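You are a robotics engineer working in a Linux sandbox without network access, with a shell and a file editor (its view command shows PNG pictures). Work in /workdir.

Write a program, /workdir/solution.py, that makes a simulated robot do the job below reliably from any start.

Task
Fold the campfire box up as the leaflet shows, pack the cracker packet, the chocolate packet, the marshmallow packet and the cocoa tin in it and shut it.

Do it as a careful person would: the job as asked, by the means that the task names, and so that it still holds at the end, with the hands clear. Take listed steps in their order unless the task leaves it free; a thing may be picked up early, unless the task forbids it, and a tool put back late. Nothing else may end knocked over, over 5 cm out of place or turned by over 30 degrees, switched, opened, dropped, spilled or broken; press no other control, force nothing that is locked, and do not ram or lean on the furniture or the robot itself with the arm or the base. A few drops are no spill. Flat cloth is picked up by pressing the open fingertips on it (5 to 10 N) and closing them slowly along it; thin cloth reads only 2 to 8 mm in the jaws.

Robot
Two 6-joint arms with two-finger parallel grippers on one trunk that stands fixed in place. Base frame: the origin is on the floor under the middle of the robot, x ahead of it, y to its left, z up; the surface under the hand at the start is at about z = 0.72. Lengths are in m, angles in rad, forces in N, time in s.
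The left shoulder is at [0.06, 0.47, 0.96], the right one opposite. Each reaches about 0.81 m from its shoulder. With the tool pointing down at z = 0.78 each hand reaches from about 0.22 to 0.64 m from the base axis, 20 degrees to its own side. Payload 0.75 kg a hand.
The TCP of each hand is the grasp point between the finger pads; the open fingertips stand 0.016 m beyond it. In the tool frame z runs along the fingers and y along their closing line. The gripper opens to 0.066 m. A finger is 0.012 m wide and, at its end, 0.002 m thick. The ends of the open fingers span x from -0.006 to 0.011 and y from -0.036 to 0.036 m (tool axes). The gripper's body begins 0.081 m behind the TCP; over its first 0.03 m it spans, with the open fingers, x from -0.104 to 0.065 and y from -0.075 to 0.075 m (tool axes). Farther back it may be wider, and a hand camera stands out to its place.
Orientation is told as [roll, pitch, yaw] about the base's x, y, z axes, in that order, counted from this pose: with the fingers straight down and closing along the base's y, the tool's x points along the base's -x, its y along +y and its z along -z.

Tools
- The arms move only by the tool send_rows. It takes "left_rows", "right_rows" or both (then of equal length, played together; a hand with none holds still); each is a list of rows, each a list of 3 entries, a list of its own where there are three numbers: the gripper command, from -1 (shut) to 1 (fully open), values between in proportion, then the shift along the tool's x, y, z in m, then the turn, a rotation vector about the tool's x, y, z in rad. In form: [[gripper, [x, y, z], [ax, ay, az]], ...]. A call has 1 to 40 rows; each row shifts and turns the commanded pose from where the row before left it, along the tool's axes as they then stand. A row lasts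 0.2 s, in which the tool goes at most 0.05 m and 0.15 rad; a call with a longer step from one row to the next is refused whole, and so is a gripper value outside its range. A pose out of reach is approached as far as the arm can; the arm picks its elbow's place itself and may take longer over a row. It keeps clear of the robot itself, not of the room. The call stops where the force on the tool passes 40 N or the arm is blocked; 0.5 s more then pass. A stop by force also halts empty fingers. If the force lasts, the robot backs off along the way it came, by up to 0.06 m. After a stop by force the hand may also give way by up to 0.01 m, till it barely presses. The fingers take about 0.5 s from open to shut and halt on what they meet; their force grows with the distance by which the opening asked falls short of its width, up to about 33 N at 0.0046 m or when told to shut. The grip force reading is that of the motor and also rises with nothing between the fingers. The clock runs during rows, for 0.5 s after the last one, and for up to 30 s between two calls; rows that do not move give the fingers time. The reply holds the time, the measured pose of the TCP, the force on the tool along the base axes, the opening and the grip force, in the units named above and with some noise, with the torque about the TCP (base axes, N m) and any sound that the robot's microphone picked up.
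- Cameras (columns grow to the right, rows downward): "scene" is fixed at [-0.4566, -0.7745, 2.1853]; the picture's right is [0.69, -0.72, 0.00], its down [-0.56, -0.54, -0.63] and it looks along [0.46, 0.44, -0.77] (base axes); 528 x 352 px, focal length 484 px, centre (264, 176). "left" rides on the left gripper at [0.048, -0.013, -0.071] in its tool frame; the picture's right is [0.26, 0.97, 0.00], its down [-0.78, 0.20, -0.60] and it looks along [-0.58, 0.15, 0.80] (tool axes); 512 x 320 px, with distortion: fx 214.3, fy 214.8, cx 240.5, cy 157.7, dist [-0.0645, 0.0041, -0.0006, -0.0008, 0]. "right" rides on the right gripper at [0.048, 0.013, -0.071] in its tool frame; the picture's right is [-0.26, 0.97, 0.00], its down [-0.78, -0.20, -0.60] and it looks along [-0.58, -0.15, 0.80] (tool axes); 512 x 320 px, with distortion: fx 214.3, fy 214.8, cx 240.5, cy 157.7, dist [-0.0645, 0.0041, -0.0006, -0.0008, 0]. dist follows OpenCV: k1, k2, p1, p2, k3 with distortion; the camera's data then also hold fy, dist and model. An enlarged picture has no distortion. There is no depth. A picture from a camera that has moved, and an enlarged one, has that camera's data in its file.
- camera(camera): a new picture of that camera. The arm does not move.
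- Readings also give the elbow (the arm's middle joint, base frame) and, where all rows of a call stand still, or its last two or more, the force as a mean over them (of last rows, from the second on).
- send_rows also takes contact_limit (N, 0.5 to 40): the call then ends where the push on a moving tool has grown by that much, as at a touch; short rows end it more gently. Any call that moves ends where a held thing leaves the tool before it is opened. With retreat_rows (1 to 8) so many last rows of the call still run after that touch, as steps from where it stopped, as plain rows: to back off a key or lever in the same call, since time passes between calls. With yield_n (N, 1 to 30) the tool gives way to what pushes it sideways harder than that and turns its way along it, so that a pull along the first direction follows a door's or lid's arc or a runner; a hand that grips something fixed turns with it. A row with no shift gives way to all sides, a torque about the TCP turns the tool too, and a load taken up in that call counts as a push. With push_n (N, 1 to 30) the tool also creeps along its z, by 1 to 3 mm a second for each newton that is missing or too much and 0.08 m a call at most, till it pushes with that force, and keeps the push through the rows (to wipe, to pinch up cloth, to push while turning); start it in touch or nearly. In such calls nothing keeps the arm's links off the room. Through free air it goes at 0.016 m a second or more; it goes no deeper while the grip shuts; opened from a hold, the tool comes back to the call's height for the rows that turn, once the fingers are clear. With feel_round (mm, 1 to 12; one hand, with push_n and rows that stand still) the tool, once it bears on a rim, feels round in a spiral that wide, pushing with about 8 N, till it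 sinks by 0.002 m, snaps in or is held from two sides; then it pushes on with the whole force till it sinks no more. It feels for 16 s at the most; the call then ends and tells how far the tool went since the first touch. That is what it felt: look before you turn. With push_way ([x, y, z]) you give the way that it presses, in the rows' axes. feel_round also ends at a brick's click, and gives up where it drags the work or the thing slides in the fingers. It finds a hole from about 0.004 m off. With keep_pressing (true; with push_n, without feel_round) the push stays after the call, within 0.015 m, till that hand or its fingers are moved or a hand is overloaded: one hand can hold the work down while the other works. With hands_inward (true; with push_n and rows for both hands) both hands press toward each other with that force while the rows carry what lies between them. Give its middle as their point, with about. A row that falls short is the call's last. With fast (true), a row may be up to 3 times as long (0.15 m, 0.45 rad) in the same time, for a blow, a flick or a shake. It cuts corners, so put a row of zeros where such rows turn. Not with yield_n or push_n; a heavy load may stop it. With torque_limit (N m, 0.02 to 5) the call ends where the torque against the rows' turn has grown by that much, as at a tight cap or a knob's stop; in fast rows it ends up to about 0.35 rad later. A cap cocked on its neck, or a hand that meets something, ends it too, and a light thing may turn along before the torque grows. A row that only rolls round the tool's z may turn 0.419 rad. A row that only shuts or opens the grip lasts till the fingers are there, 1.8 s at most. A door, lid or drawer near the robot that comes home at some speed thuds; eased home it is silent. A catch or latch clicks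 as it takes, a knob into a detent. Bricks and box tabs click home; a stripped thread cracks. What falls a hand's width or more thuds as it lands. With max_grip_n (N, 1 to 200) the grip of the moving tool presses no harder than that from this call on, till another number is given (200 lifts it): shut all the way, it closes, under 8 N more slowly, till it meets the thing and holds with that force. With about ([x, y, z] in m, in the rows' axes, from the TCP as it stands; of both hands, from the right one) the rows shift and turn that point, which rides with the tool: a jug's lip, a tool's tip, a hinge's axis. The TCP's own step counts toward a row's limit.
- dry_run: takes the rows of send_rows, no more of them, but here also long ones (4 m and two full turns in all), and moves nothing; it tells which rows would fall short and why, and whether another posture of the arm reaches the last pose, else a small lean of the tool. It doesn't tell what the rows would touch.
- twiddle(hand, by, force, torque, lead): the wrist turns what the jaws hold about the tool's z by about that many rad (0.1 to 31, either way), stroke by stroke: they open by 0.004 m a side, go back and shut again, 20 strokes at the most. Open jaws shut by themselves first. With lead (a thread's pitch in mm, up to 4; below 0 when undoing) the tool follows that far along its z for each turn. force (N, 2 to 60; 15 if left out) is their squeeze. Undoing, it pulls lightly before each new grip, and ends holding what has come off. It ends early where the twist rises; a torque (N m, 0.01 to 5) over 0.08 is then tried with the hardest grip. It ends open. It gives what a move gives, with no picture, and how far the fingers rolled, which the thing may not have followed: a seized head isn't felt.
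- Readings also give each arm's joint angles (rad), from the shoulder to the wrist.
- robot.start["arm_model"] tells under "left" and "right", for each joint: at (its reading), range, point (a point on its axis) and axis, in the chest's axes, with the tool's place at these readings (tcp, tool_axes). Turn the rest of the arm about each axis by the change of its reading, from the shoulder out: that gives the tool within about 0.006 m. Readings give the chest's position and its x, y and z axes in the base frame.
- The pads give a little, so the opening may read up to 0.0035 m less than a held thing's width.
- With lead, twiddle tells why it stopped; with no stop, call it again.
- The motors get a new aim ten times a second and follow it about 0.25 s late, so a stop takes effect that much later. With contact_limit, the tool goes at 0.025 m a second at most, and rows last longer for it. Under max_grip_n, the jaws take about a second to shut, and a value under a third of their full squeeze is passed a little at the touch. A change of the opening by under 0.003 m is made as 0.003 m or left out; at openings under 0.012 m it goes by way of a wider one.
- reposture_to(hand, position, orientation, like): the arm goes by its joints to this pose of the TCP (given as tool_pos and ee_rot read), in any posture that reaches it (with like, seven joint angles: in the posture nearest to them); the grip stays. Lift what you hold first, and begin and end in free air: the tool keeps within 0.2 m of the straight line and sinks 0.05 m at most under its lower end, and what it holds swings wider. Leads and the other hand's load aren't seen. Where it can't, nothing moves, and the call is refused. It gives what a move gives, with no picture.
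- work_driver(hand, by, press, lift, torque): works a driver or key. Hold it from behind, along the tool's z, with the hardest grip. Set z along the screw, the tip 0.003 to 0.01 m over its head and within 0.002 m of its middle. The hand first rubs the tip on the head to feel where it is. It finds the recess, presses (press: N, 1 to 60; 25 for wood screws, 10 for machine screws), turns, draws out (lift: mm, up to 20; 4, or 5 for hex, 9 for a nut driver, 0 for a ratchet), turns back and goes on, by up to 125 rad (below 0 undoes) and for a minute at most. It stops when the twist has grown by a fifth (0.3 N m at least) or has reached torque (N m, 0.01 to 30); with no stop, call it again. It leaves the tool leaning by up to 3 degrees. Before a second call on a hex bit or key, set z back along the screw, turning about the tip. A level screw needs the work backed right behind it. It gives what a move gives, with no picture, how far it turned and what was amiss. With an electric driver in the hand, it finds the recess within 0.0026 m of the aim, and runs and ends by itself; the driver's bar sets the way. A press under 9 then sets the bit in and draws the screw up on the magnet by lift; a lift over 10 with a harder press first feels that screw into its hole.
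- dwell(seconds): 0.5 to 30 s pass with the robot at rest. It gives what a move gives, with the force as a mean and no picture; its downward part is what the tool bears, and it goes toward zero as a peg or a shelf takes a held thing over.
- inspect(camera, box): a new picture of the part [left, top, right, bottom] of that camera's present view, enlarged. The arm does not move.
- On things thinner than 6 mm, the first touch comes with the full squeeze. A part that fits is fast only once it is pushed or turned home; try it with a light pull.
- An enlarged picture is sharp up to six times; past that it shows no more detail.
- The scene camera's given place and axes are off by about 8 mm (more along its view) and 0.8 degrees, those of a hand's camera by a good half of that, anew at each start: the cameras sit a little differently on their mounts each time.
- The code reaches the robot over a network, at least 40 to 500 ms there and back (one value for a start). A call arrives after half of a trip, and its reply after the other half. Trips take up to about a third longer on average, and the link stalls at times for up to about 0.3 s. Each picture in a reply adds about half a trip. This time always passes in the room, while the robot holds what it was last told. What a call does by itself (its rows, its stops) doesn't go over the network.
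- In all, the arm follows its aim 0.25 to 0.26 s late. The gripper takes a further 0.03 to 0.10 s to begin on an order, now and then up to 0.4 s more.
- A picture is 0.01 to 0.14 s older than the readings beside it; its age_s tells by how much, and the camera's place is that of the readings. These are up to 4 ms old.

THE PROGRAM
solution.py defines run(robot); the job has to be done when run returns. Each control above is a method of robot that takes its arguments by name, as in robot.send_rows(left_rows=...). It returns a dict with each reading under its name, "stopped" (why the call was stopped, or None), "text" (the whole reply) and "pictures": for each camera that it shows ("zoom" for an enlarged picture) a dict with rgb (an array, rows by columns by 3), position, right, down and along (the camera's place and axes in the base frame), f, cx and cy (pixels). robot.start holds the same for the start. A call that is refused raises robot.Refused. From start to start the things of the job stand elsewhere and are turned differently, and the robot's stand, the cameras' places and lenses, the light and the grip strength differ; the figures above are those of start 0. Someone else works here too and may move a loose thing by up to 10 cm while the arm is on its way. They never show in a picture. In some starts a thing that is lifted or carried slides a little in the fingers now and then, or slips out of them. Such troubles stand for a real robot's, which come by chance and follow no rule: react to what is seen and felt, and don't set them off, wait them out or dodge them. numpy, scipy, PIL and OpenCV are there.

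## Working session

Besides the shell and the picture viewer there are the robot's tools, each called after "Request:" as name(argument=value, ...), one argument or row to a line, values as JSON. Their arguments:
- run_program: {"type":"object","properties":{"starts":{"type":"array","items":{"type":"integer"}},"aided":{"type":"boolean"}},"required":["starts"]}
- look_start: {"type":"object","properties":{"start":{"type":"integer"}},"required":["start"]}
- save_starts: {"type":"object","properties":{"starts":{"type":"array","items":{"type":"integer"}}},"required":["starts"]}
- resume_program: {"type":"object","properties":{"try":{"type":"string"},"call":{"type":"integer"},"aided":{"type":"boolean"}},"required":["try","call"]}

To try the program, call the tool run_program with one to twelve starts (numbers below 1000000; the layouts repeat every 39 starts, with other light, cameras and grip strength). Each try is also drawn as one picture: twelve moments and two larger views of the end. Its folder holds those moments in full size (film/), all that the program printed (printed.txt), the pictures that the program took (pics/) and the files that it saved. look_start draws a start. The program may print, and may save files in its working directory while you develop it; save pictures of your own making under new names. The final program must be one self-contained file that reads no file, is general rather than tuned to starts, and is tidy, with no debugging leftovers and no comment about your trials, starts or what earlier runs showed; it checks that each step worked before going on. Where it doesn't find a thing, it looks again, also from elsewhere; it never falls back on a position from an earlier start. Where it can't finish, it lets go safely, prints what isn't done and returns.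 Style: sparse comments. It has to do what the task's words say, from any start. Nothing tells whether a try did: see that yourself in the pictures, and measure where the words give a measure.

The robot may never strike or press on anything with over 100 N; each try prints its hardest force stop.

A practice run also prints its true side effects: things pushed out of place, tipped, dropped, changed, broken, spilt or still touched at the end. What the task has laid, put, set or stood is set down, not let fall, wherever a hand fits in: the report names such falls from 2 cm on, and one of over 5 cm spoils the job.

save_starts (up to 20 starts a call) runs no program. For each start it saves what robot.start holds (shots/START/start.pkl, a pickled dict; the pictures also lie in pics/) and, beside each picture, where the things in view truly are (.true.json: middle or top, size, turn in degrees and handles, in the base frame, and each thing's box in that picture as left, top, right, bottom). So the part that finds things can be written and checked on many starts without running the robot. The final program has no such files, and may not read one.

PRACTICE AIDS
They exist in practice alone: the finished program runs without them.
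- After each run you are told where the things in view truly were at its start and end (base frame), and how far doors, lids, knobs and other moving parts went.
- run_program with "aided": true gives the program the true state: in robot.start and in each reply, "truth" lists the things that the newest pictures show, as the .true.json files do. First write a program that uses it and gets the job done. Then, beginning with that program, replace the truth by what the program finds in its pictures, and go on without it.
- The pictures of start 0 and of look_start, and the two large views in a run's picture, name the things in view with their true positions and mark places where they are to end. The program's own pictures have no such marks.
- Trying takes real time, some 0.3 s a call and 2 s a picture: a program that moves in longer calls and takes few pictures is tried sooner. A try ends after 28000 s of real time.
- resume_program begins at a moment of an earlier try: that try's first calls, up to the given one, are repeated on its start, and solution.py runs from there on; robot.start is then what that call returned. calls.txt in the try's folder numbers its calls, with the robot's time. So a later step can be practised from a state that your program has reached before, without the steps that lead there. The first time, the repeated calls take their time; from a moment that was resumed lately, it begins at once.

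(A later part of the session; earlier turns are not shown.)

```bash
cd /workdir && cat src/d_fit.py src/e_world.py
```

```text
def hues(rgb):
    r, g, b = np.moveaxis(rgb + 2, -1, 0)
    return np.log(r / g), np.log(b / g), g


def looks_like(thing, rgb):
    red, blue, level = hues(rgb)
    return (level > 14) & {
        'table': lambda: (blue - red > 0.2) & (blue > -0.05),
        'box': lambda: (level > 32) & (np.abs(red - 0.24) < 0.16) & (np.abs(blue + 0.38) < 0.24),
        'leaflet': lambda: (level > 110) & (np.abs(red) < 0.14) & (np.abs(blue + 0.05) < 0.19) & (blue - red < 0.14),
        'marshmallow packet': lambda: (level > 90) & (np.abs(red) < 0.12) & (np.abs(blue) < 0.16) & (blue - red < 0.18),
        'cracker packet': lambda: (blue < -0.68) & (np.abs(red - 0.27) < 0.2),
        'chocolate packet': lambda: (red > 0.55) & (blue > -0.4),
        'cocoa tin': lambda: (red < -0.1) & (blue < -0.12)}[thing]()


def ahead(profiles, steps):
    return np.roll(profiles, -steps, 1)


def card_edges(rgb):
    """Along each profile: how clearly card gives way to the blue table, and whether it is one of the two."""
    r, _, b = np.moveaxis(rgb + 2, -1, 0)
    hue, tan = np.stack(hues(rgb)[:2], -1), looks_like('box', rgb) & (r > 45)
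    own = np.median(hue[tan], 0) if tan.sum() > 50 else np.array([0.24, -0.38])
    card = (r > 24) & (np.abs(hue - own) < np.add((0.1, 0.16), 1.5 / r[..., None])).all(-1)
    table = b > 1.08 * r + 2
    blue = b - r * np.exp(own[1] - own[0])
    rise = (ahead(blue, 2) - ahead(blue, -2)) / (ahead(b, 5) + 30)
    return rise * ahead(card, -6) * ahead(table, 5), (card | table) & (np.maximum(r, b) > 50)


def item_edges(rgb):
    """Along each profile: how clearly something else gives way to table or card, and whether it can be told."""
    ground, shown = looks_like('table', rgb) | looks_like('box', rgb), rgb.max(-1) > 1
    rise = np.linalg.norm(ahead(rgb, 2) - ahead(rgb, -2), axis=-1) / (rgb.max(-1) + 30)
    (red, blue, level), clear = hues(rgb), ahead(shown, 6) & ahead(shown, -7)
    return rise * ahead(ground | (blue > red + 0.04) & (level < 150), 5) * ~ahead(ground, -6) * clear, clear


def fit(view, scene, mean, cov, edges, screens, noise=0.0005):
    """Moves the state, within its covariance, till the silhouette of scene(state) lies on the picture's edges.

    Returns the state, its covariance, the number of points matched and their share of those in sight."""
    value, axes = np.linalg.eigh(cov)
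    root = (axes * np.sqrt(value.clip(0)))[:, value > 1e-10]
    rng = np.random.default_rng(0)
    w, spread = np.zeros(root.shape[1]), np.eye(root.shape[1])
    for stage in range(4):
        camera, solids = scene(mean + root @ w)
        index, normal = silhouette(view, camera, solids, screens)
        if len(index) < 8:
            return mean, cov, 0, 0.0
        points = edge_points(solids)[index]
        uv = view.project(points, camera)
        J = []
        for column in root.T:
            c, s = scene(mean + root @ w + column * 1e-3)
            J.append(((view.project(edge_points(s)[index], c) - uv) * normal).sum(1) * 1e3)
        J = np.array(J).T
        sigma = np.hypot(0.5, noise * view.f / ((points - camera[0]) @ camera[1][:, 2]))
        reach = np.clip(3 * np.sqrt(((J @ spread) * J).sum(1)) + 3 * sigma + 2, 4, 60)
        steps = np.arange(-int(reach.max()) - 4, int(reach.max()) + 4.1, 0.5)
        rise, known = edges(sample(view.rgb, uv[:, None] + steps[:, None] * normal[:, None]))
        before, after = ahead(rise, -1), ahead(rise, 1)
        strength = rise * (rise > before) * (rise >= after) * (np.abs(steps) < reach[:, None])
        at = steps + 0.25 * ((after - before) / (2 * rise - before - after + 1e-9)).clip(-1, 1)
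        best = np.argsort(-strength, 1)[:, :3]
        peaks = np.where(np.take_along_axis(strength, best, 1) > 0.08, np.take_along_axis(at, best, 1), 1e3)
        peaks += (J @ w)[:, None]
        weight = min(1, 25 / len(index))
        if stage < 2:
            for _ in range(7):
                draws = w + rng.standard_normal((500, len(w))) @ np.linalg.cholesky(spread + 1e-9 * np.eye(len(w))).T
                width = np.sqrt(((J @ spread) * J).sum(1) / 2 + 4 * sigma ** 2)
                off = np.abs((draws @ J.T)[..., None] - peaks).min(2) / width
                cost = 6 * weight * (off ** 2 / (1 + off ** 2)).sum(1) + 0.15 * (draws ** 2).sum(1)
                elite = draws[np.argsort(cost)[:50]]
                w, spread = elite.mean(0), 0.25 * spread + 0.75 * np.cov(elite.T)
        for scale in (6, 4, 3, 2, 2):
            target = peaks[np.arange(len(peaks)), np.abs(peaks - (J @ w)[:, None]).argmin(1)]
            off = (target - J @ w) / sigma
            trust = weight / sigma ** 2 / (1 + (off / scale) ** 2) ** 2
            posterior = np.linalg.inv(np.eye(len(w)) + J.T * trust @ J)
            w = posterior @ J.T @ (trust * target)
        spread = 0.15 * np.eye(len(w)) + posterior if stage == 0 else posterior
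    matched = int((np.abs(off) < 2.5).sum())
    sight = (known[:, np.abs(steps) <= 4].mean(1) > 0.6) | (np.abs(off) < 2.5)
    view.trace = uv, normal, index, off, sigma, sight
    return mean + root @ w, root @ posterior @ root.T, matched, matched / max(1, sight.sum())
class World:
    """A Kalman filter over the errors of arms and cameras, the places of things and the creases' angles."""

    def __init__(self):
        arm = [0.025, 0.007, 0.008, 0.045, 0.045, 0.04, 0.005, 0.003, 0.003, 0.006, 0.006, 0.003]
        sigmas = {'left': arm, 'right': arm, 'scene': [0.01] * 3 + [0.012] * 3, 'jitter': [0] * 6, 'box': [0] * 3}
        sigmas.update({name: [0] for name in CREASES})
        sigmas.update({name: [0] * 3 for name in ITEMS})
        ends = np.cumsum([len(s) for s in sigmas.values()])
        self.at = {name: np.arange(end - len(s), end) for (name, s), end in zip(sigmas.items(), ends)}
        self.x, self.P = np.zeros(ends[-1]), np.diag(np.concatenate(list(sigmas.values())) ** 2)
        self.kin, self.mount, self.level = {}, {}, {}
        self.table, self.leaflet, self.leaflet_score = np.array([[0.4, 0]] * 2), np.zeros((0, 3)), 0.004

    def __getitem__(self, name):
        return self.x[self.at[name]]

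    def guess(self, name, value, sigma):
        i = self.at[name]
        self.x[i], self.P[i], self.P[:, i] = value, 0, 0
        self.blur(name, sigma)

    def blur(self, name, sigma):
        self.P[self.at[name], self.at[name]] += np.square(sigma)

    def sigma(self, name):
        return np.sqrt(self.P[self.at[name], self.at[name]])

    def angle(self, crease):
        return float(np.degrees(self[crease][0]))

    def expect(self, crease, degrees, sigma=5):
        self.guess(crease, rad(degrees), rad(sigma))

    def point(self, x, y, z=0):
        return np.r_[self['box'][:2], TABLE] + self.way(x, y, z) / 1000

    def way(self, x, y, z=0):
        return rz(self['box'][2]) @ [x, y, z]

    def camera(self, view, x=None):
        x = self.x if x is None else x
        error, jitter = x[self.at[view.hand or 'scene']], x[self.at['jitter']]
        if view.hand is None:
            return view.eye + error[:3], rv(error[3:]) @ view.axes
        p, R = self.kin[view.hand].true(view.q, error)
        Q = R @ rv(error[9:] + jitter[3:])
        offset, turn = self.mount[view.hand]
        return p - TIP_X * R[:, 0] + jitter[:3] + Q @ offset, Q @ turn

    def solids(self, thing, x=None):
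        x = self.x if x is None else x
        place = x[self.at[thing]]
        if thing == 'box':
            return pose_panels(place, [x[self.at[name][0]] for name in CREASES])
        return [(ITEMS[thing].solid, np.r_[place[:2], TABLE + self.level.get(thing, 0)], rz(place[2]))]

    def match(self, view, thing):
        """The state that this view suggests, its covariance, the points matched and their share."""
        self.guess('jitter', 0, [0.0004] * 3 + [0.002] * 3 if view.hand else 0)
        names = [view.hand or 'scene', 'jitter', thing] + (CREASES if thing == 'box' else [])
        i = np.concatenate([self.at[name] for name in names])
        i = i[self.P[i, i] > 1e-12]

        def scene(part):
            x = self.x.copy()
            x[i] = part
            return self.camera(view, x), self.solids(thing, x)

        before = self.P[np.ix_(i, i)]
        screens = [solid for other in ('box', *self.level) if thing not in ('box', other) for solid in self.solids(other)]
        mean, cov, count, share = fit(view, scene, self.x[i], before, card_edges if thing == 'box' else item_edges, screens)
        gain = np.linalg.solve(before + 1e-14 * np.eye(len(i)), self.P[i]).T
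        return self.x + gain @ (mean - self.x[i]), self.P - gain @ (before - cov) @ gain.T, count, share

    def choose(self, view, thing, suppositions, least=0.75):
        """Keeps the supposition that the view bears out best, if it bears out any."""
        kept, tries = (self.x, self.P), []
        for suppose in suppositions:
            self.x, self.P = kept[0].copy(), kept[1].copy()
            suppose()
            tries.append(self.match(view, thing))
        x, P, count, share = max(tries, key=lambda t: t[2] * t[3] ** 2)
        good = count >= 20 and share > least
        self.x, self.P = (x, (P + P.T) / 2) if good else kept
        return good

    def see(self, view, thing='box'):
        return self.choose(view, thing, [lambda: None])

    def measure(self, view, crease, angles):
        return self.choose(view, 'box', [lambda a=a: self.expect(crease, a, 6) for a in angles])

    def plan_view(self, view, height=0.0):
        """The picture laid onto a level plane over the table, cell by cell of GRID."""
        camera = self.camera(view)
        cells = np.dstack([GRID, np.full(GRID.shape[:2], TABLE + height)])
        return sample(view.rgb, view.project(cells, camera))

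    def find(self, view, thing):
        """Searches the whole table; a thing that lies on the card is taken to be that much higher."""
        blue = looks_like('table', self.plan_view(view)).astype('u1')
        seen = GRID[cv2.morphologyEx(blue, cv2.MORPH_OPEN, np.ones((7, 7), 'u1')) > 0]
        self.table = np.array([np.vstack([seen, self.table]).min(0), np.vstack([seen, self.table]).max(0)])
        return self.find_box(view) if thing == 'box' else self.find_leaflet(view) if thing == 'leaflet' else self.find_item(view, thing)

    def find_box(self, view):
        sight, angles = np.array([0.4, 0, TABLE]) - self.camera(view)[0], [self[name][0] for name in CREASES]

        def outlines(yaw):
            panels = [solid.outline @ R[:, :2].T + p for solid, p, R in pose_panels(np.array([0, 0, yaw]), angles)]
            return [panel[:, :2] - (panel[:, 2:] - TABLE) * sight[:2] / sight[2] for panel in panels]

        plan = self.plan_view(view)
        found = scan(looks_like('box', plan) * 1.0 - looks_like('table', plan), outlines, range(0, 360, 3), 100)
        best = found[0][1]
        turned = next(place for _, place in found if np.cos(place[2] - best[2]) < 0)
        return self.choose(view, 'box', [lambda p=p, k=k: self.guess('box', p, np.multiply([0.03, 0.03, 0.08], k))
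                                         for p, k in ((best, 0.4), (best, 1), (turned, 0.4))])

    def find_item(self, view, name):
        item, plan = ITEMS[name], self.plan_view(view, ITEMS[name].height)
        within = ((GRID > self.table[0] - 0.02) & (GRID < self.table[1] + 0.02)).all(-1)
        own = cv2.morphologyEx(looks_like(name, plan).astype('u1'), cv2.MORPH_CLOSE, np.ones((3, 3), 'u1')) * within
        ground = (looks_like('table', plan) | looks_like('box', plan)) * (1 - own) * (cv2.blur(own * 1.0, (7, 7)) > 0.1)
        score, place = scan(own - 0.3 * ground, lambda yaw: [item.solid.outline @ rz(yaw)[:2, :2].T],
                            range(0, 1 if item.round else 180, 10), 22)[0]
        if score < 0.45 * item.length * item.width:
            return False
        self.level[name] = CARD * covered(self.solids('box'), np.r_[place[:2], 1], -UP[None])[0]
        turns, spread = (0, np.pi / 2)[:1 + (0 < item.length - item.width < 0.01)], [0.008, 0.008, 0.2 * (not item.round)]
        return self.choose(view, name, [lambda t=t: self.guess(name, place + (0, 0, t), spread) for t in turns], 0.6)

    def find_leaflet(self, view):
        """The leaflet leans back from the line where it meets the table."""
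        plan, foot = self.plan_view(view), np.array(both([(0.213, 0), (0.213, 0.024)]))[:, ::-1]
        score, place = scan(looks_like('leaflet', plan) * 1.0 - looks_like('table', plan), lambda yaw: [foot @ rz(yaw)[:2, :2].T],
                            range(-26, 27, 2), 64, 0.5, (np.abs(GRID - (0.66, 0)) < (0.15, 0.28)).all(-1))[0]
        if score > self.leaflet_score:
            y, z = np.mgrid[-0.22:0.221:0.02, 0.01:0.275:0.02].reshape(2, -1)
            points = np.vstack([np.c_[0.15 * z, y, z], np.c_[0.7 * z, y, 0 * z]])
            self.leaflet, self.leaflet_score = points @ rz(place[2]).T + np.r_[place[:2], TABLE], score
        return score > 0.008


def scan(evidence, outlines, yaws, size, surround=1.5, where=True):
    """For each yaw, the score and the place where the outlines cover most evidence and have least round them."""
    evidence, found = np.pad(evidence.astype('f4'), size), []
    for yaw in rad(yaws):
        shape = np.zeros((2 * size + 1,) * 2, 'u1')
        for outline in outlines(yaw):
            cv2.fillConvexPoly(shape, np.int32((outline / CELL + size + 0.5)[:, ::-1]), 1)
        ring = cv2.dilate(shape, np.ones((9, 9), 'u1')) - shape
        score = cv2.matchTemplate(evidence, (shape - surround * ring).astype('f4'), cv2.TM_CCORR) * where
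        found.append((score.max() * CELL ** 2, np.r_[GRID[np.unravel_index(score.argmax(), score.shape)], yaw]))
    return sorted(found, key=lambda f: -f[0])


CELL = 0.004
GRID = np.mgrid[0.1:0.92:CELL, -0.72:0.72:CELL].transpose(1, 2, 0)
```

```bash
cd /workdir && cat src/f_arm.py src/g_rig.py
```

```text
@lru_cache(None)
def hand_shape(opening_mm):
    """The hand as boxes [low, high] in tool axes from the fingertips, and as points."""
    boxes = [[-20, -76, -118, 20, 76, -88], [38, -14, -112, 66, 14, -82], [-116, -26, -158, -38, 26, -108],
             [-42, -40, -216, 42, 40, -118]]
    half = opening_mm / 2
    for near, far, x0, x1, thick in ((0, 8, -4, 10, 5), (8, 20, -11, 13, 10), (20, 45, -20, 20, 20), (45, 88, -28, 28, 26)):
        boxes += [[x0, half, -far, x1, half + thick, -near], [x0, -half - thick, -far, x1, -half, -near]]
    boxes = np.array(boxes, float).reshape(-1, 2, 3) / 1000 - (TIP_X, 0, 0)
    grids = [np.meshgrid(*[np.linspace(a, b, int((b - a) / 0.025) + 2) for a, b in zip(*box)]) for box in boxes]
    return boxes, np.vstack([np.stack(grid, -1).reshape(-1, 3) for grid in grids])


def hand_points(p, R, grip):
    return hand_shape(round(33 * (grip + 1) / 4) * 4)[1] @ R.T + p


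def clearance(pose, points):
    p, R, grip = pose[:3]
    boxes, local = hand_shape(round(33 * (grip + 1) / 4) * 4)[0], ((points - p) @ R)[:, None]
    return np.linalg.norm(np.maximum(boxes[:, 0] - local, local - boxes[:, 1]).clip(0), axis=2).min(initial=1)


def gap(one, other):
    return min(clearance(one, hand_points(*other[:3])), clearance(other, hand_points(*one[:3])))


def jaws(mm):
    return float(np.clip(mm / 33 - 1, -1, 1))


FREE = np.zeros(3)


class Arm:
    """Turns paths of (tip, axes, grip, push) into rows, leading the soft joints by their sag, friction and load."""

    def __init__(self, name, start, world):
        self.name, self.world = name, world
        self.side = 1 if name == 'left' else -1
        self.sign = np.array([-1, 1, 1, -1, 1, -1.0]) if name == 'left' else np.ones(6)
        self.kin = world.kin[name] = Kin(np.add(start['chest position'], [0.06, 0.47 * self.side, 0]))
        self.way, self.grip = np.zeros(6), 1.0
        self.read(start)
        self.sync(self.q + self.lead(self.q, FREE))

    def read(self, reply):
        value = lambda key: np.array(reply[f'{self.name}_{key}'], float)
        R = Rotation.from_euler('xyz', value('ee_rot')).as_matrix() @ DOWN_AXES
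        self.q = self.kin.ik(value('tool_pos') + TIP * R[:, 2], R, value('joint angles')[[0, 1, 3, 4, 5, 6]] * self.sign)
        self.force, self.torque, self.opening = value('ft_force'), value('torque'), 1000 * float(value('opening'))

    def lead(self, q, push):
        motion, weight = self.kin.levers(q)
        friction = np.abs(weight - motion @ push / 20) * [0, 27, 23, 0, 0, 0] + [2.5, 1, 2, 3, 3, 3]
        return (weight * [0, -38, -37, -30, -65, 0] + self.way * friction) / 1000 + motion @ push / STIFFNESS

    def sync(self, command):
        self.command, self.aim, self.push = command, self.q.copy(), FREE
        self.bias = command - self.q - self.lead(self.q, FREE)

    def pose(self, q=None):
        return self.kin.true(self.q if q is None else q, self.world[self.name])

    def solve(self, p, R, near=None):
        return self.kin.solve(p, R, self.world[self.name], near)

    def room(self, poses):
        """The least room, in rad, to the joint limits, the straight wrist and the robot's own platform."""
        least, q = 1, None
        for p, R, grip, *_ in poses:
            q, points = self.solve(p, R, q), hand_points(p, R, grip)
            platform = np.maximum(points[:, 0] - 0.183, points[:, 2] - 0.85).min()
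            least = min(least, (q - LOW).min(), (HIGH - q).min(), HIGH[1] - 0.04 - q[1], q[4] - 0.25, 10 * platform)
            if least <= 0:
                break
        return least

    def path(self, waypoints, step, turn):
        last, out = (*self.pose(self.aim), self.grip, self.push), []
        for point in waypoints:
            new = [old if value is None else value for old, value in zip(last, (*point, None, None, None))]
            shift, spin, more = new[0] - last[0], rotvec(last[1].T @ new[1]), new[3] - last[3]
            count = int(max(np.linalg.norm(v) / most for v, most in ((shift, step), (spin, turn), (more, 4)))) + 1
            out += [(last[0] + shift * t, last[1] @ rv(spin * t), new[2], last[3] + more * t)
                    for t in np.arange(1, count + 1) / count]
            last = new
        return out

    def rows(self, path):
        rows = []
        for p, R, grip, push in path:
            q = self.solve(p, R, self.aim)
            loading = self.kin.levers(q)[0] @ (push - self.push) / STIFFNESS
            self.way = np.clip(self.way + (q - self.aim + 0.3 * loading) / 0.002, -1, 1)
            self.aim, self.push, self.grip, self.bias = q, push, grip, 0.7 * self.bias
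            goal = q + self.lead(q, push) + self.bias
            shift, spin = self.step(goal)
            over = max(np.linalg.norm(shift) / 0.047, np.linalg.norm(spin) / 0.14)
            if over > 1:
                goal = self.command + (goal - self.command) / over
                shift, spin = self.step(goal)
            self.command = goal
            rows.append([float(grip), shift.tolist(), spin.tolist()])
        return rows

    def step(self, goal):
        (p0, R0), (p1, R1) = self.kin.fk(self.command), self.kin.fk(goal)
        return R0.T @ (p1 - p0 - TIP * (R1[:, 2] - R0[:, 2])), rotvec(R0.T @ R1)
class Stopped(Failed):
    pass


class Slipped(Stopped):
    pass


class Rig:
    def __init__(self, robot):
        self.robot, self.world, self.reply = robot, World(), robot.start
        self.arms = {hand: Arm(hand, robot.start, self.world) for hand in HANDS}
        self.scene = View(robot.start['pictures']['scene'])
        self.unsure, self.out = set(self.arms.values()), set()

    def take(self, reply):
        self.reply = reply
        for arm in self.arms.values():
            arm.read(reply)

    def other(self, arm):
        return self.arms[HANDS[arm.name == 'left']]

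    def vet(self, paths):
        for k in range(len(next(iter(paths.values()))) - 1, -1, -2):
            poses = [paths[hand][k][:3] if hand in paths else (*arm.pose(), arm.grip) for hand, arm in self.arms.items()]
            if gap(*poses) < 0.003:
                raise Failed('the hands would meet')
        for hand, path in paths.items():
            q = self.arms[hand].aim
            for p, R, _, _ in path:
                q = self.arms[hand].solve(p, R, q)
                if (q < LOW).any() or (q > HIGH).any():
                    raise Failed(f'out of the {hand} arm\'s reach: {q.round(2)}')

    def go(self, moves, step=0.03, turn=0.09, **options):
        """Plays {arm: waypoints}; a waypoint is (tip, axes, grip, push), where None or nothing keeps the last."""
        paths = {arm.name: arm.path(points, step, turn) for arm, points in moves.items()}
        count = max(map(len, paths.values()))
        paths = {hand: path + path[-1:] * (count - len(path)) for hand, path in paths.items()}
        self.vet(paths)
        for first in range(0, count, 40):
            self.send(moves, {f'{hand}_rows': self.arms[hand].rows(path[first:first + 40]) for hand, path in paths.items()}, options)

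    def send(self, arms, rows, options):
        try:
            self.take(self.robot.send_rows(**rows, **options))
            trouble = self.reply['stopped'] or ('out of reach' in self.reply['text'] and 'out of reach')
        except self.robot.Refused as refusal:
            trouble = str(refusal)
        if trouble:
            for arm in arms:
                arm.sync(arm.q.copy())
            self.unsure |= set(arms)
            raise (Slipped if 'held thing' in trouble else Stopped)(trouble)

    def grip(self, arm, opening, most=200):
        arm.grip = jaws(opening)
        self.send([arm], {f'{arm.name}_rows': [[arm.grip, [0, 0, 0], [0, 0, 0]]]}, {'max_grip_n': most})

    def trace(self, arm, poses, **options):
        """Goes through the poses one by one, leading the arm by as much as its load holds it back."""
        lead = FREE
        for p, R, grip, *_ in poses:
            with suppress(Slipped):
                self.go({arm: [(p + lead, R, grip)]}, 0.008, **options)
            lead = np.clip(lead + 0.7 * (p - arm.pose()[0]), -0.012, 0.012)

    def reset(self, arm):
        """Makes the commanded pose known again; the hand has to be in free air."""
        p, R = arm.kin.fk(arm.q)
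        q = arm.q
        self.take(self.robot.reposture_to(hand=arm.name, position=(p - TIP * R[:, 2]).tolist(),
                                          orientation=Rotation.from_matrix(R @ DOWN_AXES).as_euler('xyz').tolist(),
                                          like=np.insert(q * arm.sign, 2, 0).tolist()))
        arm.way = np.clip(arm.way + (arm.q - q) / 0.002, -1, 1)
        arm.sync(q)
        self.unsure.discard(arm)

    def above(self, arm, p, R, grip, clear):
        p = p + UP * max(0, TABLE + clear - hand_points(p, R, grip)[:, 2].min())
        inward = unit((arm.kin.S - p) * [1, 1, 0])
        options = [p + inward * d for d in (0, 0.02, 0.04, 0.07, 0.1)]
        return max(options, key=lambda o: min(arm.room([(o, R, grip)]), 0.05))

    def travel(self, arm, p, R, grip=None, clear=0.11):
        """Up till the hand clears this height, over by the joints, and down."""
        grip = arm.grip if grip is None else grip
        self.out.add(arm)
        here, axes = arm.pose(arm.aim)
        points = [(self.above(arm, here, axes, arm.grip, clear), axes, None, FREE)]
        if arm in self.unsure:
            self.go({arm: points})
            self.reset(arm)
        for aside in (0, 0.08, 0.16, None):
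            if aside is None:
                raise Failed('no way past the other hand')
            route, via = list(points), self.above(arm, p + (0, aside * arm.side, 0), R, grip, clear)
            a, b = arm.solve(*points[0][:2], arm.aim), arm.solve(via, R)
            for q in np.linspace(a, b, int(np.abs(b - a).max() / 0.07) + 2)[1:]:
                tip, axes = arm.pose(q)
                route.append((tip + UP * max(0, TABLE + clear - hand_points(tip, axes, grip)[:, 2].min()), axes, grip))
            route += [(self.above(arm, p, R, grip, clear), R), (p, R)]
            other = self.other(arm)
            if min(gap(pose, (*other.pose(), other.grip)) for pose in arm.path(route, 0.04, 0.12)[2:]) > 0.008:
                break
        self.go({arm: route}, 0.04, 0.12)
        if np.linalg.norm(arm.pose()[0] - p) > 0.009:
            self.reset(arm)
            self.go({arm: [(p + UP * 0.01, R), (p, R)]}, 0.01)

    def parking(self, arm):
        """A pose off the work where the arm hides the least of the table from the scene camera."""
        spots = np.mgrid[0.27:0.58:0.05, -0.4:0.41:0.05, TABLE:TABLE + 0.1].reshape(3, -1).T
        rays, options = unit(spots - self.scene.eye), []
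        for x, y, z in ((0.32, 0.47, 0.93), (0.3, 0.58, 0.93), (0.45, 0.55, 0.93), (0.52, 0.53, 0.93), (0.07, 0.2, 0.95)):
            p = np.array([x, y * arm.side, z])
            out = unit((p - arm.kin.S) * [1, 1, 0])
            R = frame(out * 0.3 - UP, -out)
            joints = np.vstack([arm.kin.chain(arm.solve(p, R))[2][1:4], p]) - self.scene.eye
            links = np.vstack([np.linspace(a, b, 8) for a, b in zip(joints, joints[1:])])
            hidden = np.linalg.norm(np.cross(links[:, None], rays), axis=2).min(0) < 0.06
            options.append((hidden @ (0.5 - np.abs(spots[:, 1])) + 0.5 * (x < 0.2) + x, p, R))
        return min(options, key=lambda o: o[0])[1:]

    def park(self, arm, clear=0.11):
        self.travel(arm, *self.parking(arm), None, clear)
        self.out.discard(arm)

    def alone(self, arm):
        if self.other(arm) in self.out:
            self.park(self.other(arm))

    def withdraw(self, arm, wider=0, by=0.05):
        p, R = arm.pose()
        self.go({arm: [(p, R, jaws(arm.opening + wider), FREE), (p + unit(UP - 2 * R[:, 2]) * by,)]}, 0.015)

    def look(self, arm):
        view, mount = View(self.robot.camera(camera=arm.name)['pictures'][arm.name], arm.name, arm.q), self.world.mount
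        if arm.name not in mount:
            offset, turn, misfit = find_mount(view, *arm.kin.fk(arm.q), arm.opening / 1000)
            if misfit > 0.8:
                return None
            mount[arm.name] = offset, turn
        fingers = hand_shape(round(arm.opening))[0][4:] + (TIP_X, 0, 0)
        view.mask([np.maximum(corners(box), (-1, -1, -0.07)) for box in fingers], mount[arm.name])
        return view

    def overview(self, centre, radius):
        camera = self.world.camera(self.scene)
        uv, r = self.scene.project(centre, camera), radius * self.scene.f / np.linalg.norm(centre - camera[0])
        size = np.array(self.scene.rgb.shape[1::-1])
        box = np.r_[np.clip(uv - r, 0, size - 20), np.clip(uv + r, 20, size)].astype(int).tolist()
        view, cube = View(self.robot.inspect(camera='scene', box=box)['pictures']['zoom']), corners([[-0.04] * 3, [0.04] * 3])
        for arm in self.arms.values():
            (p, R), joints = arm.pose(), arm.kin.chain(arm.q)[2][1:4]
            view.mask([np.vstack([a + cube, b + cube]) for a, b in zip(joints, joints[1:])]
                      + [corners(box) @ R.T + p for box in hand_shape(round(arm.opening))[0]], self.world.camera(view))
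        return view
```

```bash
cd /workdir && cat src/h_lever.py src/i_scout.py
```

```text
def tilted(toward, degrees, x):
    """Tool axes with the fingers pointing down and by so much toward a level direction."""
    c, s = cs(degrees)
    return frame(toward * s - UP * c, x)


def roomiest(options, hindrance=lambda choice: 0):
    """Of (cost, arm, poses, choice) options, the choice that leaves its arm room at the least cost and hindrance."""
    best = -0.5, None
    for cost, arm, poses, choice in sorted(options, key=lambda option: option[0]):
        if 0.12 - cost <= best[0]:
            break
        room = min(arm.room(poses), 0.12)
        if room > 0 and room - cost > best[0]:
            best = max(best, (room - cost - hindrance(choice), choice), key=lambda m: m[0])
    if best[1] is None:
        raise Failed('no pose within reach')
    return best[1]


class Stance:
    """A hand's poses in a plane across a crease: u (mm) toward the flat panel's free edge, z up from the table.

    The heel is the finger on the crease's inner side, the toe the outer one; roll (degrees) lifts the toe."""

    def __init__(self, rig, arm, crease, along, lean, flip):
        self.rig, self.arm, self.lean, self.flip = rig, arm, lean, flip
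        _, _, at, self.way = PANELS[crease]
        self.at = at * [1000, 1000, 0] + np.abs(self.way[[1, 0, 2]]) * along
        self.load = 0

    def frame(self):
        out = self.rig.world.way(*self.way)
        return self.rig.world.point(*self.at), out, np.cross(out, UP)

    def pose(self, u, z, roll, opening, finger=-1, grip=None, push=(0, 0)):
        origin, out, axis = self.frame()
        turn = rv(axis * rad(roll))
        z += 1 + 5 * abs(cs(self.lean)[1]) * cs(roll)[0]
        tip = origin + (out * u + UP * z - finger * turn @ out * opening / 2) / 1000
        return (tip, turn @ tilted(axis, self.lean, axis * self.flip), jaws(opening if grip is None else grip),
                out * push[0] + UP * (push[1] - self.load))

    def finger(self, which=-1):
        """Where the heel (-1) or the toe (1) is now, as u, z and roll."""
        origin, out, _ = self.frame()
        p, R = self.arm.pose()
        across = R[:, 1] * np.sign(R[:, 1] @ out)
        tip = (p - origin) * 1000 + which * across * self.arm.opening / 2
        roll = np.degrees(np.arctan2(across[2], across @ out))
        return tip @ out, tip[2] - 1 - 5 * abs(R[2, 0]), roll

    def go(self, *points, press=None, step=0.006, **options):
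        self.rig.go({self.arm: points}, step, 0.06, **options)
        if press:
            self.load = float(np.clip(self.load + 0.4 * (press - self.arm.force[2]), 0.6 * press, 1.35 * press))


class Lever(Stance):
    """Folds a panel with one hand: the heel pins the parent panel while the toe takes the free edge up and over."""

    def plan(self, width, rest):
        self.width, self.rest = width, rest
        self.heel = max(width * cs(rest)[0] + 1.5 * cs(rest)[1] - 62.5, -width - 4)
        self.press = 23 if rest < 5 else 21 if rest > 60 else 18
        self.most = 34 if rest < 5 else min(38, np.degrees(np.arcsin(min(1, 0.64 * width / -self.heel))))

    def outline(self):
        return [self.pose(self.heel, z, roll, opening) for z, roll, opening in
                ((55, 0, 66), (3, -3, 66), (3, self.most / 2, 58), (3, self.most, 20), (3, self.most, 66))]

    def seat(self):
        flat = self.rest < 5
        self.roll = -3.5 if flat else 0
        self.go(self.pose(self.heel, 9, self.roll, 66))
        self.aim = 2 * self.heel - self.finger()[0]
        self.go(self.pose(self.aim, 3, self.roll, 66))
        self.load = self.press
        for _ in range(5):
            self.go(self.pose(self.aim, 3, self.roll, 66), press=self.press)
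            short = -2.5 - self.finger()[2]
            if abs(self.arm.force[2] - self.press) < 5 and (short < 0.15 or not flat):
                break
            self.roll += np.clip(short, 0, 0.8) * flat

    def move(self, roll, opening, inward=0):
        before, was = self.roll, self.arm.opening
        self.roll = roll
        self.go(*[self.pose(self.aim, 3, before + (roll - before) * t, was + (opening - was) * t, grip=33 * (self.arm.grip + 1),
                            push=(-inward, 0)) for t in (0.5, 1)], press=self.press)

    def prise(self):
        """The edge sticks on the toe's pad and is carried up by the roll, till it is steep enough to slide."""
        squeeze, angle = 12 if self.rest < 5 else 9, self.rest
        for _ in range(4):
            opening = self.arm.opening
            self.move(self.roll, opening - 4)
            self.rig.grip(self.arm, opening - 7.5, squeeze)
            if self.arm.opening > opening - 4.5:
                break
        for roll in (10, 19, 27, self.most):
            opening = self.arm.opening
            self.move(roll, opening - 1)
            slant = np.degrees(np.arcsin(cs(self.rest)[1] - self.heel * cs(roll)[1] / self.width))
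            if slant > 33:
                return roll + slant
            self.rig.grip(self.arm, max(12, self.arm.opening - 7), squeeze)
            if self.rest < 5 and self.arm.opening < opening - 7.5:
                break

    def push(self, start, top):
        """The edge slides along the pad, and the closing toe lays the panel over."""
        for angle in np.linspace(start, top, int((top - start) / 11) + 2)[1:]:
            h, roll = -self.finger()[0], np.clip(angle - 58, min(self.roll, 20), self.most)
            c, s = cs(angle - roll)
            edge, tip = self.width * c + 1.5 * s + h * cs(roll)[0], (h * cs(angle)[1] + 1.5 * cs(angle)[0] + 1.5) / s
            opening = np.clip(edge if c > 0.05 else min(edge, tip), max(12, self.arm.opening - 11), 66)
            self.move(roll, opening)
            self.rig.grip(self.arm, opening, 14)
            if opening < 12.5 or self.arm.opening > opening + 1 and angle > 120:
                break

    def flatten(self, press, seconds):
        """The toe alone bears down on the panel, so that the crease takes a set."""
        for roll in (30, 22, 16, 14):
            u, z, _ = self.finger(1)
            self.go(self.pose(u - 2, z - 3, roll, self.arm.opening, 1, 33 * (self.arm.grip + 1), (-2, 0)), press=press)
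        self.rig.take(self.rig.robot.dwell(seconds=seconds))
        self.roll = 14

    def work(self, top, press=0):
        self.seat()
        start = self.prise() if self.rest < 33 else self.rest
        if start:
            self.push(start, top)
            if press and self.finger(1)[0] < -0.35 * self.width:
                self.flatten(press, 20)
        self.let_go()

    def let_go(self):
        """A tip that is lifted at a slant can take the card with it, so the hand rolls back first."""
        heel, opening, self.load = self.finger()[0], self.arm.opening, 9
        self.go(*[self.pose(heel, 3, self.roll, d) for d in np.linspace(opening, 66, int((66 - opening) / 5) + 2)],
                *[self.pose(heel, 3, roll, 66) for roll in np.linspace(self.roll, min(self.roll, 14), 4)[1:]], step=0.01)
        heel, self.load, self.roll = self.finger()[0], 0, min(self.roll, 14)
        self.go(self.pose(heel, 3, self.roll, 66), self.pose(heel + 4, 25, self.roll, 66), step=0.01)
class Scout(Rig):
    def survey(self):
        world = self.world
        self.out = set(self.arms.values())
        self.locate('box')
        self.lidward = 1 if world.way(0, 1)[1] > 0 else -1
        self.lid_arm, self.front_arm = [self.arms[hand] for hand in HANDS[::self.lidward]]
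        for arm in self.arms.values():
            self.calibrate(arm)
            self.travel(*self.lookouts(np.array([0.4, 0.45 * arm.side]))[0], clear=0.15)
            view = self.look(arm)
            for name in ITEMS:
                world.find(view, name)
            self.park(arm)
        world.see(self.overview(world.point(0, 75), 0.33))
        self.locate('leaflet', *[name for name in ITEMS if not world[name].any()])

    def calibrate(self, arm):
        """Views of the blank from several attitudes tell the errors of the arm and its camera."""
        good = 0
        for yaw, lean, height in ((0, 15, 0.15), (70, 0, 0.11), (-60, 25, 0.11), (0, 0, 0.08), (35, 30, 0.09)):
            options = []
            for y in range(0, 200, 40):
                spot = self.world.point(0, 140 + y if arm is self.lid_arm else -y) + UP * height
                spot[0] = np.clip(spot[0], 0.33, 0.43)
                out = unit((spot - arm.kin.S) * [1, 1, 0])
                for more in (0, 12, -12):
                    pose = spot, tilted(out, lean + more, rz(rad(yaw)) @ -out), 1
                    options.append((y / 4000 + abs(more) / 500, arm, [pose], pose))
            self.travel(arm, *roomiest(options), clear=0.07)
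            view = self.look(arm)
            good += view is not None and self.world.see(view)
        if good < 3:
            raise Failed(f'the {arm.name} camera does not make out the blank')

    def lookouts(self, place):
        """Arms and poses for a view from above, those that show this place best first."""
        options = [(arm, np.array([x, y * arm.side, 1.0]), R, 1) for arm in self.arms.values()
                   for x, y, R in ((0.24, 0.4, DOWN_AXES), (0.38, 0.44, DOWN_AXES), (0.54, 0.38, DOWN_AXES),
                                   (0.25, 0.18, ry(0.15) @ DOWN_AXES), (0.44, 0.2, DOWN_AXES))]
        return sorted(options, key=lambda o: np.linalg.norm(o[1][:2] + (0.12, 0) - place[:2]))

    def locate(self, *things):
        """Looks with the scene camera, and for what that doesn't show with the hands' cameras."""
        world = self.world
        for arm in [arm for arm in self.arms.values() if arm in self.out]:
            self.park(arm)
        view = self.overview(np.array([0.4, 0, TABLE]), 0.45 if things == ('box',) else 0.6)
        missing = [thing for thing in things if not world.find(view, thing)]
        if things == ('box',) and not missing:
            world.see(self.overview(world.point(0, 75), 0.33))
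        last = missing[-1] in world.at and world[missing[-1]].any() if missing else False
        for arm, *pose in self.lookouts(world[missing[-1]] if last else np.array([0.5, 0.0])):
            if not missing:
                return
            self.alone(arm)
            self.travel(arm, *pose, clear=0.27)
            view = self.look(arm)
            missing = [thing for thing in missing if view is None or not world.find(view, thing)]
        if set(missing) - {'leaflet'}:
            raise Failed('cannot find the ' + ', '.join(missing))

    def sighted(self, arm, crease=None, angles=(None,), drift=0.003):
        """Looks for the box with the hand's camera; False if it is not where the hand was sent for."""
        world, view = self.world, self.look(arm)
        expected = world['box']

        def suppose(angle, spread):
            world.blur('box', np.multiply([1, 1, 4], spread))
            if angle is not None:
                world.expect(crease, angle, 6)

        for spread, least in ((drift, 0.88), (0.02, 0.85), (0.04, 0.8)):
            if world.choose(view, 'box', [lambda a=a: suppose(a, spread) for a in angles], least):
                return (np.abs(world['box'] - expected) < (0.015, 0.015, 0.08)).all()
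        self.locate('box')
        return False

    def obstacles(self, *but, **angles):
        """Points on all that stands up from the table."""
        world = self.world
        folds = [rad(angles.get(crease, world.angle(crease))) for crease in CREASES]
        solids = [*zip(PANELS, pose_panels(world['box'], folds)), *[(name, *world.solids(name)) for name in ITEMS]]
        points = np.vstack([edge_points([solid for name, solid in solids if name not in but]), world.leaflet])
        return points[points[:, 2] > TABLE + 0.012]
```

```bash
cd /workdir && cat src/j_job.py
```

```text
class Folder(Scout):
    def stance(self, kind, crease, alongs, poses, arms=None, hindrance=lambda stance: 0):
        options = []
        for arm in arms or self.arms.values():
            for along in alongs:
                for lean in (0, 8, -8, 16, -16, 24, -24, 32, -32):
                    for flip in (1, -1):
                        stance = kind(self, arm, crease, along, lean, flip)
                        wrist = abs(arm.solve(*stance.pose(0, 0, 0, 0)[:2])[5])
                        cost = 0.002 * abs(lean) + 0.004 * wrist + 0.0002 * abs(along - alongs[0]) + 0.02 * (arm not in self.out)
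                        options.append((cost, arm, poses(stance), stance))
        return roomiest(options, hindrance)

    def lever(self, crease):
        width, alongs = FOLDS[kind_of(crease)][:2]
        card = self.obstacles(crease, *children(crease))

        def poses(lever):
            lever.plan(width, self.world.angle(crease))
            return lever.outline()

        return self.stance(Lever, crease, alongs, poses, None, lambda lever: crowding(lever.outline(), card))

    def fold(self, crease, enough, station=None):
        width, _, top, press = FOLDS[kind_of(crease)]
        world, angles, drift = self.world, [self.world.angle(crease)], 0.003
        for _ in range(12):
            if station is not None:
                self.shift(station, 2)
            lever = self.lever(crease)
            arm = lever.arm
            self.alone(arm)
            self.travel(arm, *lever.pose(lever.heel, 30 if angles[-1] < 5 else 62, 0, 66)[:3], clear=0.07)
            if not self.sighted(arm, crease, angles, drift):
                continue
            angle = world.angle(crease)
            if angle > enough:
                return
            try:
                lever.plan(width, angle)
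                lever.go(lever.pose(lever.heel, 30 if angle < 5 else 55, 0, 66), step=0.02)
                lever.work(top, press)
                drift = 0.008
            except Stopped:
                self.withdraw(arm, 66)
                drift = 0.025
            angles = range(max(0, int(angle) - 8), 110, 12)
            world.expect(crease, min(angle + 20, 90))
            for ear in children(crease) * (kind_of(crease) == 'side' and angle > 25):
                world.expect(ear, -6, 6)
        raise Failed(f'cannot fold {crease}')

    def shift(self, goal, slack=1):
        """Slides the box to the goal by one of its standing sides."""
        world, width = self.world, FOLDS['side'][0]
        grasp = lambda s, r, opening, grip=None: s.pose(*np.multiply(cs(s.angle), r), s.angle - 90, opening, 0, grip)
        for _ in range(6):
            start = world['box']
            way = np.r_[goal[:2] - start[:2], wrap(goal[2] - start[2])]
            if (np.abs(way) < np.multiply((0.008, 0.015, 0.04), slack)).all():
                return
            options, slack = [], 1
            for side in (side for side in SIDES if world.angle(side) > 45):
                for part in (1, 0.6, 0.3):
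                    def poses(s):
                        s.angle, s.part, s.side = world.angle(side), part, side
                        return [grasp(s, width + 25, 30)] + [carried(grasp(s, width - 16, 30), start, way * part * t) for t in (0, 0.5, 1)]
                    try:
                        options.append(self.stance(Stance, side, FOLDS['side'][1], poses))
                        break
                    except Failed:
                        pass
            if not options:
                return
            s = max(options, key=lambda s: s.part - abs(s.lean) / 200)
            self.alone(s.arm)
            self.travel(s.arm, *grasp(s, width + 25, 30)[:3], clear=0.06)
            if not self.sighted(s.arm, s.side, range(int(s.angle) - 12, 100, 12), 0.005):
                continue
            way += (start - world['box']) / s.part
            start, s.angle = world['box'], min(world.angle(s.side) + 6, 91)
            held = grasp(s, width - 16, 30, 0)
            s.go(grasp(s, width + 20, 30), grasp(s, width - 16, 30), step=0.01)
            s.go(held, max_grip_n=20)
            lifted = (held[0] + UP * 0.003, *held[1:])
            s.go(*[carried(lifted, start, way * s.part * t) for t in np.linspace(0, 1, 6)], carried(held, start, way * s.part), step=0.012)
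            self.withdraw(s.arm, 25, 0.045)
            world.guess('box', start + way * s.part, 0.004)
            self.sighted(s.arm, drift=0.012)

    def attitude(self, arm, paths, hindrance):
        """The best of the paths that paths(R) lists for tool axes R."""
        out, options = unit((paths(DOWN_AXES)[0][0][0] - arm.kin.S) * [1, 1, 0]), []
        for lean, swing in [(0, 0)] + [(lean, swing) for lean in (12, 23, 33, 40) for swing in (0, 35, -35, 70, -70)]:
            for spin in range(-135, 136, 45):
                for k, path in enumerate(paths(tilted(rz(rad(swing)) @ out, lean, rz(rad(spin)) @ -out))):
                    options.append((0.001 * lean + 0.0001 * abs(spin) + 0.01 * k, arm, path[::max(1, len(path) // 3)], path))
        return roomiest(options, hindrance)

    def hold(self, arm, spots, work, press=16):
        """Pins the box to the table with shut fingertips, out of the way of the other hand's poses."""
        card = self.obstacles()
        (p, R, _), = self.attitude(arm, lambda R: [[(self.world.point(*spot) + UP * 0.004, R, -1)] for spot in spots],
                                   lambda path: crowding(path, card) + meeting(path[0], work))
        self.travel(arm, p + UP * 0.01, R, -1, 0.085)
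        self.go({arm: [(p, R, -1, -UP * press)]}, 0.005)

    def lift_off(self, arm):
        self.go({arm: [(*arm.pose(), None, FREE), (arm.pose()[0] + UP * 0.02,)]}, 0.01)

    def clamp(self, arm, side, alongs, avoid):
        """Pinches a side upright and presses it on the table."""
        world, card = self.world, self.obstacles(side)
        poses = lambda s: [s.pose(8, 75, 0, 46, 0), s.pose(8, 22, 0, 46, 0), s.pose(0, 20, 0, 0, 0)]
        s = self.stance(Stance, side, alongs, poses, [arm],
                        lambda s: 2 * max(0, 0.09 - clearance(poses(s)[2], avoid)) + crowding(poses(s), card))
        self.travel(arm, *poses(s)[0][:3], 0.075)
        world.blur('box', [0.004, 0.004, 0.02])
        if not world.measure(self.look(arm), side, [world.angle(side)]):
            raise Failed('lost sight of the box')
        s.go(s.pose(8, 60, 0, 46, 0), poses(s)[1], step=0.012)
        s.go(*[s.pose(8 * t, 20, 0, 46 * t, 0) for t in (0.7, 0.4, 0.1, 0)], s.pose(0, 20, 0, 0, 0, push=(0, -12)), max_grip_n=200)
        return s

    def unclamp(self, s):
        s.go(s.pose(0, 20, 0, 0, 0), *[s.pose(8 * t, 22, 0, 46 * t, 0) for t in (0.2, 0.5, 1)], s.pose(8, 70, 0, 46, 0), step=0.012)

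    def tuck(self, ear):
        side, end = ear[1], -1 if ear[0] == 'front ear' else 1
        arm, other = (self.lid_arm, self.front_arm)[::end]
        at = lambda a, z=48: self.world.point(side * (91.5 - 36 * cs(a)[1] + 11 * cs(a)[0]),
                                              end * (83.3 + 36 * cs(a)[0] + 11 * cs(a)[1]), z)
        self.alone(other)
        s = self.clamp(other, ('side', side), [-end * y for y in (55, 40, 25)], np.linspace(at(165), at(165, 220), 8))
        held, card = (*other.pose(), -1), self.obstacles(ear, ('side', side))
        sweep = [at(a) for a in (*np.linspace(self.world.angle(ear) - 30, 170, 15), 170, 140)] + [at(130, 85)]
        path = self.attitude(arm, lambda R: [[(p + 0.016 * R[:, 2], R, -1) for p in sweep]],
                             lambda path: meeting(held, path[7::3]) + crowding(path[::3], card))
        self.travel(arm, *path[0], 0.075)
        self.go({arm: path[1:-2]}, 0.008)
        self.go({arm: path[-2:]}, 0.01)
        self.world.expect(ear, 90, 8)
        self.park(arm)
        self.unclamp(s)

    def roll_in(self):
        """The toe lifts the front; then the heel rolls the inner wall over the ears while the toe backs the front wall."""
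        world, arm = self.world, self.front_arm
        self.fold('top', 7)

        def lift(s):
            spots = [(u, 3.5) for u in (118, 106, 97)] + [profile((84, a)) for a in (9, 20, 34, 48, 62, 76, 88)]
            return [s.pose(u, z, -44, 66, 1) for u, z in spots]

        def roll(s):
            path = [s.pose(*profile((88, a)), -43, 20) for a in (32, 48, 62, 76)]
            for total, tilt, r in ((0, -40, 33), (22, -35, 33), (45, -30, 33), (62, -25, 32), (78, -20, 32), (93, -15, 31),
                                   (107, -10, 30), (120, -5, 30), (135, 0, 31), (150, 0, 34), (163, 0, 36), (173, 0, 37)):
                top = min(0.7 * total, 88)
                u, z = profile((49.9, 91), (6.8, top), (r, total - top))
                path.append(s.pose(u, z, tilt, max(20 if total < 90 else 12.5, (np.interp(total, (90, 120), (14, 3)) - u) / cs(tilt)[0])))
            return path

        s = self.stance(Stance, 'front', [0], lambda s: (lift(s) + roll(s))[::3], [arm])
        self.park(arm)
        self.hold(self.lid_arm, [(0, 30), (0, 45)], roll(s)[6::2] + lift(s)[-1:])
        self.travel(arm, *lift(s)[0][:3], 0.06)
        world.see(self.look(arm))
        self.trace(arm, lift(s), max_grip_n=200)
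        s.go(*[s.pose(*profile((84, a)), -44, 66, 1) for a in (70, 50, 35)], s.pose(150, 60, -44, 66, 1),
             s.pose(110, 55, -43, 26), step=0.015)
        self.trace(arm, roll(s))
        for pose in (s.pose(2.5, 18, 0, 28, 1), s.pose(2.5, 7, 0, 28, 1)):
            with suppress(Slipped):
                s.go(pose)
        with suppress(Slipped):
            self.grip(arm, 0)
        for pull in (0, 4, 8, 12):
            if arm.opening > 10:
                u, z, _ = s.finger(1)
                with suppress(Slipped):
                    s.go(s.pose(u, z + 1, 0, arm.opening, 1, 0, (0, pull)))
        home, (u, z, _) = arm.opening <= 10, s.finger(0)
        with suppress(Slipped):
            s.go(s.pose(u, z + 1, 0, arm.opening, 0, 0))
        s.go(s.pose(u, z + 3, 0, 34, 0), s.pose(u, 85, 0, 34, 0))
        self.lift_off(self.lid_arm)
        self.park(self.lid_arm)
        return home

    def latch(self):
        """Presses the front wall's top down, so that its tabs click into the slots."""
        world, arm = self.world, self.front_arm
        top = lambda z: world.point(0, -81.5, z)
        R = self.attitude(arm, lambda R: [[(top(70), R, -1)]],
                          lambda path: abs(path[0][1][:, 0] @ world.way(1, 0)) + path[0][1][2, 2] + 1)[0][1]
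        self.travel(arm, top(68), R, -1, 0.07)
        self.sighted(arm)
        self.trace(arm, [(top(z), R, -1) for z in (64, 60)])
        for press in (0, 8, 16, 23):
            self.go({arm: [(top(54), R, -1, -UP * press)]}, 0.005)
        self.lift_off(arm)

    def steady(self, avoid):
        """Bears on the front wall's top from outside, clear of the lid's swing."""
        pose = lambda s, z, push=(0, 0): s.pose(-3.5, z, -41, 0, 0, push=push)
        s = self.stance(Stance, 'front', [0, 25, -25], lambda s: [pose(s, 70), pose(s, 52)], [self.front_arm],
                        lambda s: crowding([pose(s, 52)], avoid))
        self.travel(s.arm, *pose(s, 68)[:3], 0.075)
        self.sighted(s.arm)
        self.trace(s.arm, [pose(s, 63), pose(s, 58)])
        s.go(pose(s, 52), pose(s, 52, (-3, -16)))
        return s

    def raise_lid(self):
        """Lifts the lid by its flap, so that it stays off the table."""
        flap = self.world.angle('flap')
        grasp = lambda s, back, r, opening: s.pose(*profile((212.9, back), (r, flap), proud=0), back + flap - 90, opening, 0)
        poses = lambda s: [grasp(s, 0, 62, 34), grasp(s, 0, 27, 34), grasp(s, 25, 27, 0), grasp(s, 58, 27, 0)]
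        s = self.stance(Stance, 'back', [0, 30, -30], poses, [self.lid_arm])
        self.travel(s.arm, *poses(s)[0][:3], 0.06)
        self.sighted(s.arm)
        s.go(*poses(s)[:2], step=0.01)
        self.grip(s.arm, 0, 12)
        with suppress(Slipped):
            s.go(*[grasp(s, back, 27, 0) for back in (10, 20, 30, 40, 50, 58, 45, 30)], step=0.015)
        s.go(grasp(s, 24, 30, 50), grasp(s, 24, 70, 50), step=0.015, max_grip_n=200)

    def lay_lid(self, holder):
        """The heel lays the lid over, till the toe backs the wall behind it."""
        over = lambda s, lid: s.pose(*profile((50, 90.5), (58, lid)), -44, 66)

        def sweep(s):
            path = [s.pose(*(profile((213, back), proud=0) - np.multiply(cs(69), 35)).clip(10), -44, 0) for back in (8, 16, 25, 35, 45, 57, 69)]
            path += [s.pose(*profile((50, back), (r, 6)), -44, opening) for back, r, opening in ((73, 105, 25), (79, 80, 50), (86, 58, 66))]
            return path + [over(s, lid) for lid in (15, 25, 35, 43, 50)]

        s = self.stance(Stance, 'back', [0], lambda s: sweep(s)[::2] + [over(s, 80)], [self.lid_arm])
        self.travel(s.arm, *s.pose(255, 40, -44, 0)[:3], 0.15)
        self.trace(s.arm, sweep(s))
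        holder.go(holder.pose(-3.5, 53, -41, 0, 0), holder.pose(0, 61, -41, 0, 0), holder.pose(70, 85, -41, 40, 0), step=0.015)
        self.trace(s.arm, [s.pose(-45.5, z, -44, 66) for z in (85, 80, 75, 73, 73)])
        return s

    def tuck_flap(self, s):
        """One fingertip bends the flap in and draws it down behind the front wall."""
        world, arm = self.world, self.front_arm
        for crease, angle in (('back', 89), ('lid', 66)):
            world.expect(crease, angle, 3)
        world.blur('box', [0.005, 0.005, 0.02])
        world.choose(self.look(arm), 'box', [lambda: None], 0.6)
        u, z, _ = s.finger()
        lid, rest = 92 - np.degrees(np.arctan2(z - 50.5, -u)), world.angle('flap')
        print('NOTE lid', lid)

        def tip(t, lid, flap, push=0, off=0):
            return t.pose(*profile((50, 90), (162.9, lid), (28, flap), proud=2.5 + off), 25, 0, 0,
                          push=np.multiply(cs(180 + lid + flap), push))

        t = self.stance(Stance, 'back', [0, 20, -20], lambda t: [tip(t, lid, rest, 0, 25), tip(t, 80, 98), tip(t, 75, 0)], [arm])
        t.go(t.pose(-245, 135, 25, 0, 0), tip(t, lid, rest, 0, 22), step=0.02)
        for f in (0, 0.3, 0.6, 0.85, 1):
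            t.go(tip(t, lid + (69.5 - lid) * f, rest + (107 - rest) * f, 9 * f))
        for lid in (72, 75, 77.5, 80):
            self.go({arm: [tip(t, lid, 177 - lid, 9)], s.arm: [s.pose(-45.5, 53 + 45.5 * np.tan(rad(93 - lid)), -44, 66)]}, 0.004)
        t.go(tip(t, 80, 97), tip(t, 79, 97, 0, 12), t.pose(-178, 105, 25, 0, 0), t.pose(-148, 100, 25, 0, 0), step=0.012)
        t.go(t.pose(-148, 53, 25, 0, 0), t.pose(-148, 52, 25, 0, 0, push=(0, -8)), step=0.008)
        self.withdraw(s.arm, 0, 0.04)
        self.robot.dwell(seconds=5)
        self.lift_off(arm)


def profile(*legs, proud=1.5):
    """Where a run of (length, fold) panels ends on the card's outer face, as u and z from its first crease."""
    end, angle = np.array([0, 1.5]), 0
    for length, fold in legs:
        angle += fold
        end = end + np.multiply(cs(angle), length)
    return end + np.multiply(cs(angle - 90), proud)


def crowding(poses, points):
    least = min(clearance(pose, points) for pose in poses)
    return 30 * max(0, 0.009 - least) + (least < 0.001)


def meeting(pose, others):
    least = min(gap(pose, other) for other in others)
    return 5 * max(0, 0.03 - least) + 60 * max(0, 0.008 - least)


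def carried(pose, place, way):
    """The pose, moved along with a thing at this place that goes this way (x, y, yaw)."""
    centre, turn = np.r_[place[:2], 0], rz(way[2])
    return (centre + turn @ (pose[0] - centre) + np.r_[way[:2], 0], turn @ pose[1], *pose[2:])


def kind_of(crease):
    return crease[0] if isinstance(crease, tuple) else crease


def children(crease):
    return [name for name, panel in PANELS.items() if panel[1] == crease]


SIDES = ('side', -1), ('side', 1)
FOLDS = {'top': (54.4, (0,), 90, 0), 'side': (50.2, (0, 30, -30, 55, -55), 139, 21),
         'wing': (42, (235, 260, 210), 150, 11), 'flap': (42, (0, 30, -30), 108, 0)}
```

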